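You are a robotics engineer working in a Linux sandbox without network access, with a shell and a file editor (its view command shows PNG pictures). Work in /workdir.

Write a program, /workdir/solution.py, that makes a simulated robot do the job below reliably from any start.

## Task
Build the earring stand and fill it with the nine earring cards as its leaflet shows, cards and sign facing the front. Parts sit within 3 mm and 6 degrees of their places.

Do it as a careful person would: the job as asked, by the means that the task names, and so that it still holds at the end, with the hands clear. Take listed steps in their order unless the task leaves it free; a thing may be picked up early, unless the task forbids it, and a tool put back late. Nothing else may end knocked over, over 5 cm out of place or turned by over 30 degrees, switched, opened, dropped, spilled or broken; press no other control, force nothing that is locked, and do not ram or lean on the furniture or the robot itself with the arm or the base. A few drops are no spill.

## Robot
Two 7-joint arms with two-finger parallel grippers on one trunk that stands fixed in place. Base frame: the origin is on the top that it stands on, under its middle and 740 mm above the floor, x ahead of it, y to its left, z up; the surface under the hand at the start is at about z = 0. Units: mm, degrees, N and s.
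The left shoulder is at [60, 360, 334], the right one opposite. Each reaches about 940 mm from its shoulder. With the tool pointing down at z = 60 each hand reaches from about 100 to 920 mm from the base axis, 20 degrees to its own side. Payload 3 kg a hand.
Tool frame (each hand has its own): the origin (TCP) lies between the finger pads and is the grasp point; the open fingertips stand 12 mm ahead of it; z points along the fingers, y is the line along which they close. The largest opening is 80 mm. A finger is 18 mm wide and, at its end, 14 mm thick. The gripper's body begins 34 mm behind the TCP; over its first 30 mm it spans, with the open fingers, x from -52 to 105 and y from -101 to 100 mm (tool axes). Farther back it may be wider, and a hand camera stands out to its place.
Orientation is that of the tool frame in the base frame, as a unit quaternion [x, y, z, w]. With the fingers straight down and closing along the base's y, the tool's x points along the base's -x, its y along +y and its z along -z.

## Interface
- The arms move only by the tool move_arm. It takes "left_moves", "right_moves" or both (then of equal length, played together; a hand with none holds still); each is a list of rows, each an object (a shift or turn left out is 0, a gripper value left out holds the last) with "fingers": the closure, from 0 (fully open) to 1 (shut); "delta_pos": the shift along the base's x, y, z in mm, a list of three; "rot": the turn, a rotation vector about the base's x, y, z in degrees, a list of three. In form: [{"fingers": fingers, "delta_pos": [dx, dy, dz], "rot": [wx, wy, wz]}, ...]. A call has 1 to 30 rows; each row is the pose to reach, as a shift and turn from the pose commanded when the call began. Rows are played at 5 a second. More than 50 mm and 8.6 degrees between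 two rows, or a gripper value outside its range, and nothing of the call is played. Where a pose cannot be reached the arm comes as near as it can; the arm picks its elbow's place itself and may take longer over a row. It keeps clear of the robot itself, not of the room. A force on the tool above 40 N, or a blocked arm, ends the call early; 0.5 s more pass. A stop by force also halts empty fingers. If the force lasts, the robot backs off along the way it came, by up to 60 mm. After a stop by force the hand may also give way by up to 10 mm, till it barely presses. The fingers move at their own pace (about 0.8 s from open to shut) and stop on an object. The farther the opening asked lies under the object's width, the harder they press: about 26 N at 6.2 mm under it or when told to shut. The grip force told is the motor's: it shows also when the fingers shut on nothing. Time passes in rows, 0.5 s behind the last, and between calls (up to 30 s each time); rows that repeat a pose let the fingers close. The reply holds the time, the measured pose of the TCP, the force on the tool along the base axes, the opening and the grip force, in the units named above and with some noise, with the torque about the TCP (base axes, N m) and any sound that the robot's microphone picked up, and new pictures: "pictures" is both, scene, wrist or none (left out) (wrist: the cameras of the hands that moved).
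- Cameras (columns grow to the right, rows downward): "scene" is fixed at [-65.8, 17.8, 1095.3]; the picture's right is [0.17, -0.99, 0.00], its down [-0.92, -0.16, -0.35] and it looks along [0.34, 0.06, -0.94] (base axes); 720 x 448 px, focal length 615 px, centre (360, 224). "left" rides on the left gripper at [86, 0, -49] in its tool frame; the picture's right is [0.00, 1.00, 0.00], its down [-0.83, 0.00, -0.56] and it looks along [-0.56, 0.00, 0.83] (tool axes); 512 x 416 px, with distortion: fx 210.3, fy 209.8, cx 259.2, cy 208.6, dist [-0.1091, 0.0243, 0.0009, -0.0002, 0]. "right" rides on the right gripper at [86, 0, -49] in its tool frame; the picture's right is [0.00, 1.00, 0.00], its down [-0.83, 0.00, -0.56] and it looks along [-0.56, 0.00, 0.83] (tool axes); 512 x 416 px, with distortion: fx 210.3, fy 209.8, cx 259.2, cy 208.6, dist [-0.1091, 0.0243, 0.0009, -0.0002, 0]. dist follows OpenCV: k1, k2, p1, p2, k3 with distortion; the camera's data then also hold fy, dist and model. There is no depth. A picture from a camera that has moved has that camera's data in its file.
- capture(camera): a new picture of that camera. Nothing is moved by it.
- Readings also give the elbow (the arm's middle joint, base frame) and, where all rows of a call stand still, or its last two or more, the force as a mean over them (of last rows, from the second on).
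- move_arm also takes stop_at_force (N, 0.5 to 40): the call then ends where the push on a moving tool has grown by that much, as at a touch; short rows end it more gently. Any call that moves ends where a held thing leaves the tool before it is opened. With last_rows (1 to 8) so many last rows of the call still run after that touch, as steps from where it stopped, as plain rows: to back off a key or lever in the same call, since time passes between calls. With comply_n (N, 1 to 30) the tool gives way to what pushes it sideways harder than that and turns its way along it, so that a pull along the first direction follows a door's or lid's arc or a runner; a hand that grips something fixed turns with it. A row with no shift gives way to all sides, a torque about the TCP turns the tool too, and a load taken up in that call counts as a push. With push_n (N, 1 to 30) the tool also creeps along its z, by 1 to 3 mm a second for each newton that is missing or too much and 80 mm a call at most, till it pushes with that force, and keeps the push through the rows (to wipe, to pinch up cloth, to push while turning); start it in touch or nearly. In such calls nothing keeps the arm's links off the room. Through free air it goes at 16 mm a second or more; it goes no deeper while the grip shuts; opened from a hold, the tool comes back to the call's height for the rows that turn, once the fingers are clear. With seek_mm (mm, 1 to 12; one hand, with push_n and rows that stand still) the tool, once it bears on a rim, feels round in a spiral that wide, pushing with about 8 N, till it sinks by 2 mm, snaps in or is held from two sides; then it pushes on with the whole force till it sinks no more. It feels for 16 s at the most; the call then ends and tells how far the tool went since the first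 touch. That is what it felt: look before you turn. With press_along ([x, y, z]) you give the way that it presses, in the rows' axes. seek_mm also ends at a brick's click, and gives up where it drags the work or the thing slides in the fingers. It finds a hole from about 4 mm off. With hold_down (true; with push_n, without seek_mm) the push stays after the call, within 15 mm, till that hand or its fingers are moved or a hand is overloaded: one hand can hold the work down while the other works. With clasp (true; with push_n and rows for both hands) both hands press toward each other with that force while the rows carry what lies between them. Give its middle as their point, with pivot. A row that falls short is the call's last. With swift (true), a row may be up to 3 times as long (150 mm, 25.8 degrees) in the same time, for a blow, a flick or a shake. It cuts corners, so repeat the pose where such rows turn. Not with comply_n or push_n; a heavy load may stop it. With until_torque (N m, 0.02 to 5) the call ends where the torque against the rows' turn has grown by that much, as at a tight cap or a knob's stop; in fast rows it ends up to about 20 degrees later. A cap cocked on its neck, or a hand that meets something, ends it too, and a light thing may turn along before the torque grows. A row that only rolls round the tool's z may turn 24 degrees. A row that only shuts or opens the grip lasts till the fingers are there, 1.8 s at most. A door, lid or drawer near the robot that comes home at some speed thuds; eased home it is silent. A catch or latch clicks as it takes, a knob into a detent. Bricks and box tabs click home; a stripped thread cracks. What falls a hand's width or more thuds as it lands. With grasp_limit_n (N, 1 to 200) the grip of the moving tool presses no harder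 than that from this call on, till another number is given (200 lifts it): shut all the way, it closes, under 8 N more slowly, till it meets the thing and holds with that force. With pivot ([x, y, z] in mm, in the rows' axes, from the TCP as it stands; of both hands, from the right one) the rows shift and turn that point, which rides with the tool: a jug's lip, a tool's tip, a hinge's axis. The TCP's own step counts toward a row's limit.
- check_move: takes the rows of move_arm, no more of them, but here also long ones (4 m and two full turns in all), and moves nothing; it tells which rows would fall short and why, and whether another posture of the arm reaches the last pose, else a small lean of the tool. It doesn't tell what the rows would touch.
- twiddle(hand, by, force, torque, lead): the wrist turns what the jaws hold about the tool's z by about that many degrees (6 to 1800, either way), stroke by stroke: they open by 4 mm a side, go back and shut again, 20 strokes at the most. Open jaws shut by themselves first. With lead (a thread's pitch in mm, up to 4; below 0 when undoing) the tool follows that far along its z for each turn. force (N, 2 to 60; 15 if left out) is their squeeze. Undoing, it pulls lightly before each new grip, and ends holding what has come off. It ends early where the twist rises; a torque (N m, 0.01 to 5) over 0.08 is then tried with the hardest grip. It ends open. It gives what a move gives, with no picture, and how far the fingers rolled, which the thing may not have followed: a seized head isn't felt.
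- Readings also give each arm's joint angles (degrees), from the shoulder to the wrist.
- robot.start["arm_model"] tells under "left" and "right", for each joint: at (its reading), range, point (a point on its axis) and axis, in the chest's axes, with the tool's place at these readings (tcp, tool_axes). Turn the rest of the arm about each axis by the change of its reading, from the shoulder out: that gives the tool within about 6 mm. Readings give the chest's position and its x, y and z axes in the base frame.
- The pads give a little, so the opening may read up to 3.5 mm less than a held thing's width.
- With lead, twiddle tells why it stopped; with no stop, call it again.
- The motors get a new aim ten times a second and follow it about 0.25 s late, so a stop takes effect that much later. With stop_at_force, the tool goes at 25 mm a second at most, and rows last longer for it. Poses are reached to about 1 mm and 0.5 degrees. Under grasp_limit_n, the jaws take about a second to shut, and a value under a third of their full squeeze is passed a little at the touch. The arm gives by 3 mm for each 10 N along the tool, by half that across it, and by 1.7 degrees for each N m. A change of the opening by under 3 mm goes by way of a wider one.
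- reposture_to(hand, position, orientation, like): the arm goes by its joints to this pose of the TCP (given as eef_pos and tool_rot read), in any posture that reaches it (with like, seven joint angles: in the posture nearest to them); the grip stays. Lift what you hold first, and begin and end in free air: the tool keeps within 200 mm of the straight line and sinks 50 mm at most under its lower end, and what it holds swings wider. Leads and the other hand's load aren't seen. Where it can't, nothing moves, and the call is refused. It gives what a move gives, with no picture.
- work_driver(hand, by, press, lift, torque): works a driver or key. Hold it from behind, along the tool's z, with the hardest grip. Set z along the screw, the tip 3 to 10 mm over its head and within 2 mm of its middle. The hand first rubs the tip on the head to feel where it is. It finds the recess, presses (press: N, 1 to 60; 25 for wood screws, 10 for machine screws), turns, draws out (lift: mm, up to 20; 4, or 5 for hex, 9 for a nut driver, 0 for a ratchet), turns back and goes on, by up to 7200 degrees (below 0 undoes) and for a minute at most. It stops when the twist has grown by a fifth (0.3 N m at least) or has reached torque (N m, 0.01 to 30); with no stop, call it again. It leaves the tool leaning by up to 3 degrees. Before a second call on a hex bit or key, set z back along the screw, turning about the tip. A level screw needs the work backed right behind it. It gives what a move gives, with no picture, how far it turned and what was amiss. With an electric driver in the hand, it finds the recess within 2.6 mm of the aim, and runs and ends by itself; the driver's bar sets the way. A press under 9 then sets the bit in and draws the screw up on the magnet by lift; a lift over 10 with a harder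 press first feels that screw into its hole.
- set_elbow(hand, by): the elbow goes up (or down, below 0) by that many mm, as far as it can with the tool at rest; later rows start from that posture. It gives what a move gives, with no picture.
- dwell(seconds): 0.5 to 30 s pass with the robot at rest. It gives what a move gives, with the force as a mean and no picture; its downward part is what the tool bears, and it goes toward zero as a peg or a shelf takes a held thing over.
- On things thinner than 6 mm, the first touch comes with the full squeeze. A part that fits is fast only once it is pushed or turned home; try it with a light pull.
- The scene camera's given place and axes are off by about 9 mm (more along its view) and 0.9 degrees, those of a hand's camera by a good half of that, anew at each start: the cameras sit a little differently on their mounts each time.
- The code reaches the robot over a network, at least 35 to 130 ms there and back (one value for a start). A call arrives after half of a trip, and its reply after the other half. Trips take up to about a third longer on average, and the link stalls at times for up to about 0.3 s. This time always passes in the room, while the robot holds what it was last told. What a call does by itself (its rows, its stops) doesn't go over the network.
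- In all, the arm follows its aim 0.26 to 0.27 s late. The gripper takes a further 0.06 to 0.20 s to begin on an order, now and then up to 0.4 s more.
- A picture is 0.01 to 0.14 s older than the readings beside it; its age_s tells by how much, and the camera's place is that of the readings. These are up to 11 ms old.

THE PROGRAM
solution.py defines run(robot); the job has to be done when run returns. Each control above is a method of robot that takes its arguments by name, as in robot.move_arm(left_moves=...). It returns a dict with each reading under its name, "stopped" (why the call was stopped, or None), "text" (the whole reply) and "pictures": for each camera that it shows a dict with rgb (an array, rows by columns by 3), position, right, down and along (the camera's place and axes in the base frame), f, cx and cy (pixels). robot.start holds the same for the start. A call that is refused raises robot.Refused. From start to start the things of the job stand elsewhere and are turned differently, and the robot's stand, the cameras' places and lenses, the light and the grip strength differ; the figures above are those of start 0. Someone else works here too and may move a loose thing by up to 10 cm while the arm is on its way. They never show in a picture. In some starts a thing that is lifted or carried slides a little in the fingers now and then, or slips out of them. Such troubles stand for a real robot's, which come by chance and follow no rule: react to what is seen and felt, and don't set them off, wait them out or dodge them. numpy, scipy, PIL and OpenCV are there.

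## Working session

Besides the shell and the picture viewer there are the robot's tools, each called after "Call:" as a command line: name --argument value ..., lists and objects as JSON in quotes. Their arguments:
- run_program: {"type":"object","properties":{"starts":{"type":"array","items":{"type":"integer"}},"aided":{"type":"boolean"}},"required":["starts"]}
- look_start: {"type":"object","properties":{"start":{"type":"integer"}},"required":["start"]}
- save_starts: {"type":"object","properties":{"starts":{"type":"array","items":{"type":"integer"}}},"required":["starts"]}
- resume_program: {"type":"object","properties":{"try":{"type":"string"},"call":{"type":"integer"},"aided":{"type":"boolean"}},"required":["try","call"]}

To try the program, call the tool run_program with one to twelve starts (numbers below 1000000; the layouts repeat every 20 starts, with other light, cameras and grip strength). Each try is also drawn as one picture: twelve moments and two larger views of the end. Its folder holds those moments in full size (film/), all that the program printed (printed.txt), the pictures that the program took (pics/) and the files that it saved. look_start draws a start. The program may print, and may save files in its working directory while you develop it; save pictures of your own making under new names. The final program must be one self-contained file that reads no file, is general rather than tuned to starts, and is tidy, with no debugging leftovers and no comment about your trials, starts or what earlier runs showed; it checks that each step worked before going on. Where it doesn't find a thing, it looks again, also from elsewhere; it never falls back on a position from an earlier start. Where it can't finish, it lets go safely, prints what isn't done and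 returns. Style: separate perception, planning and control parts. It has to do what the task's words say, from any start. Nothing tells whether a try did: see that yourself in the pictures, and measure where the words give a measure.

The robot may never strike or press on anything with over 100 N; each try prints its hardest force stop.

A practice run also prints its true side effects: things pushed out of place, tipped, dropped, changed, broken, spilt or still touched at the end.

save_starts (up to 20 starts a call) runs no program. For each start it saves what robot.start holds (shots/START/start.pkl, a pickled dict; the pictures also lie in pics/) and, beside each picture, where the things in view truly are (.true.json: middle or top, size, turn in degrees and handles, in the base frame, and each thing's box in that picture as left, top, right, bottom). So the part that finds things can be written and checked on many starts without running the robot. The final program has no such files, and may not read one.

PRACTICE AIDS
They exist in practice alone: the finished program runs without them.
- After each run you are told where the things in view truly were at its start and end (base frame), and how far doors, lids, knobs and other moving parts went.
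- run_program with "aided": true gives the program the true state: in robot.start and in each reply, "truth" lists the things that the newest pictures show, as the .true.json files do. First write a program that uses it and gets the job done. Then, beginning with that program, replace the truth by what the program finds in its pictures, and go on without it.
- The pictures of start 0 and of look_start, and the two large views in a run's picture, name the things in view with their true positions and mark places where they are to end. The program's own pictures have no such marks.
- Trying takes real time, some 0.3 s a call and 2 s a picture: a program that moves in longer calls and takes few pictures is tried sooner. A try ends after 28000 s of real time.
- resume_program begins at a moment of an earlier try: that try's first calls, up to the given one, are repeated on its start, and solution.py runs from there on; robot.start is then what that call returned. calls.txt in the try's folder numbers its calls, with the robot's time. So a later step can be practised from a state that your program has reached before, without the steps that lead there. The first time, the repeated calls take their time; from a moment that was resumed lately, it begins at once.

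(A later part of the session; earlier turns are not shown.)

View /workdir/view/r252.png

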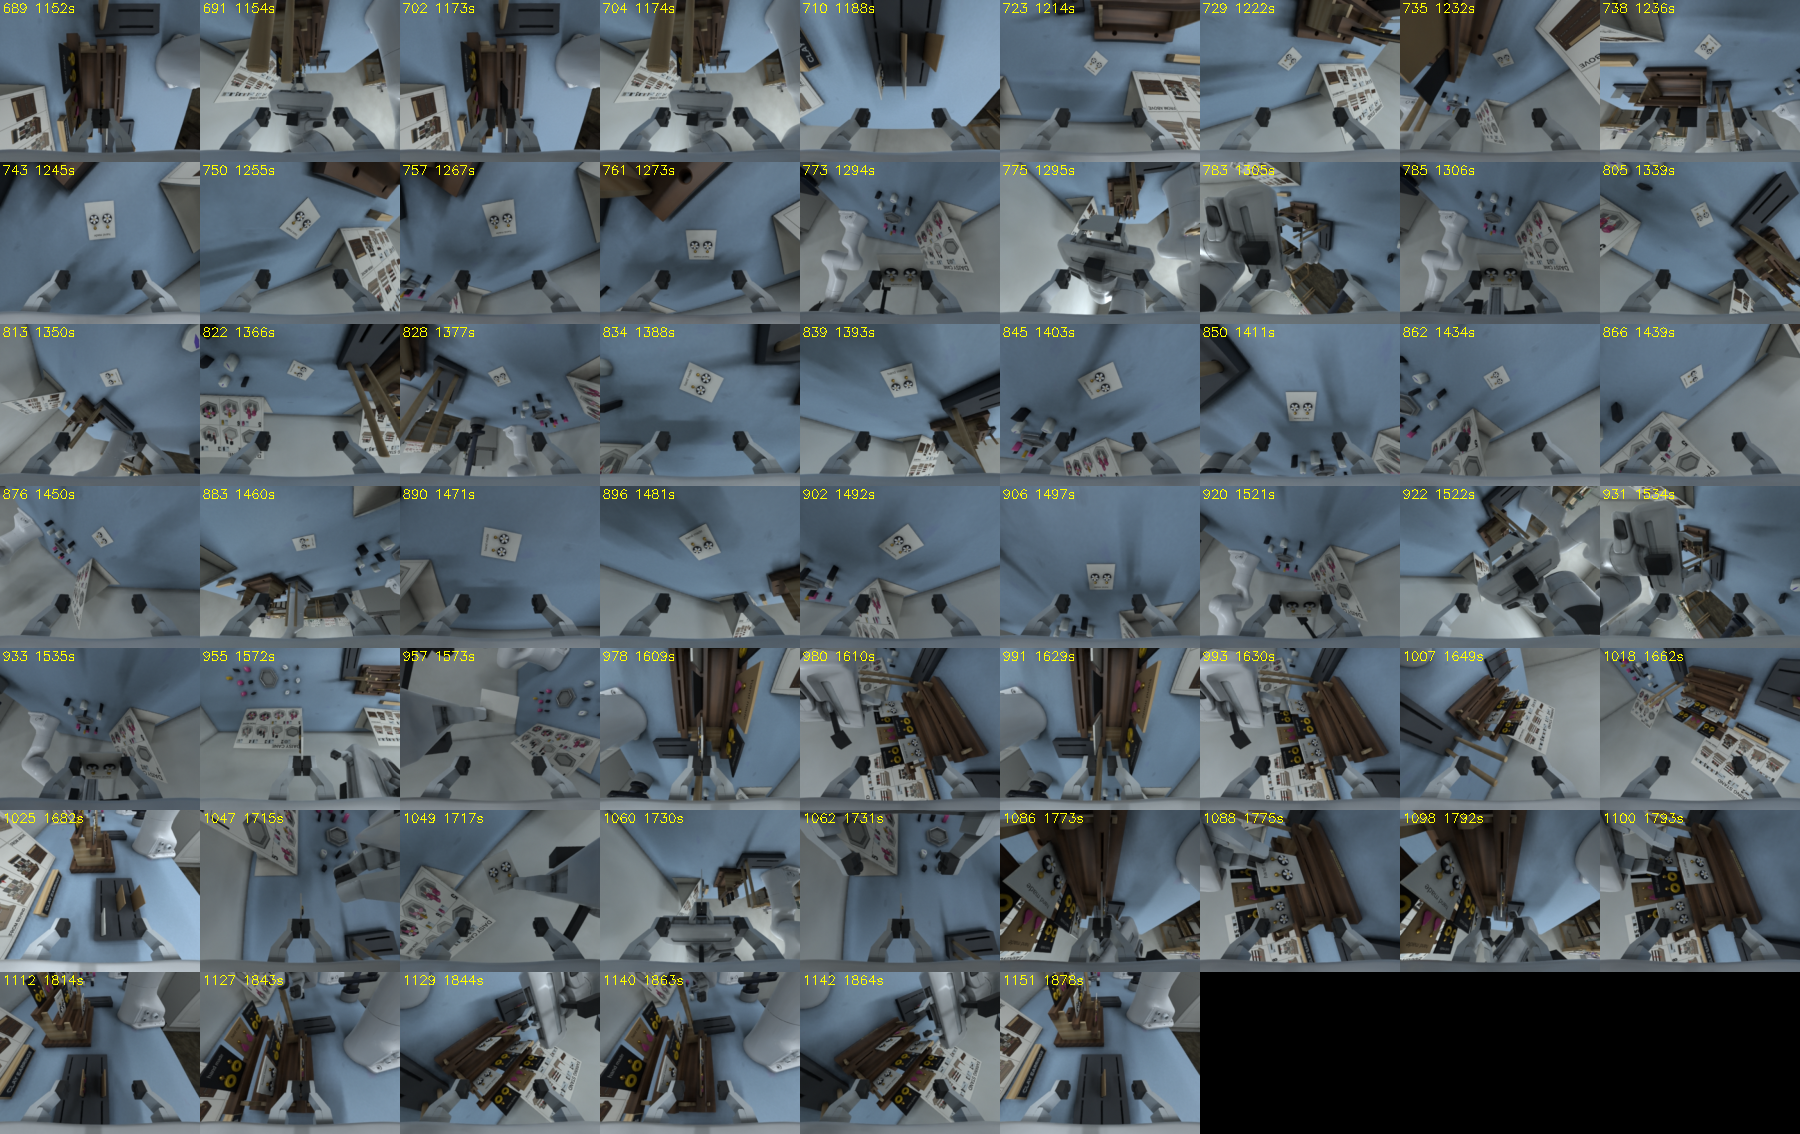

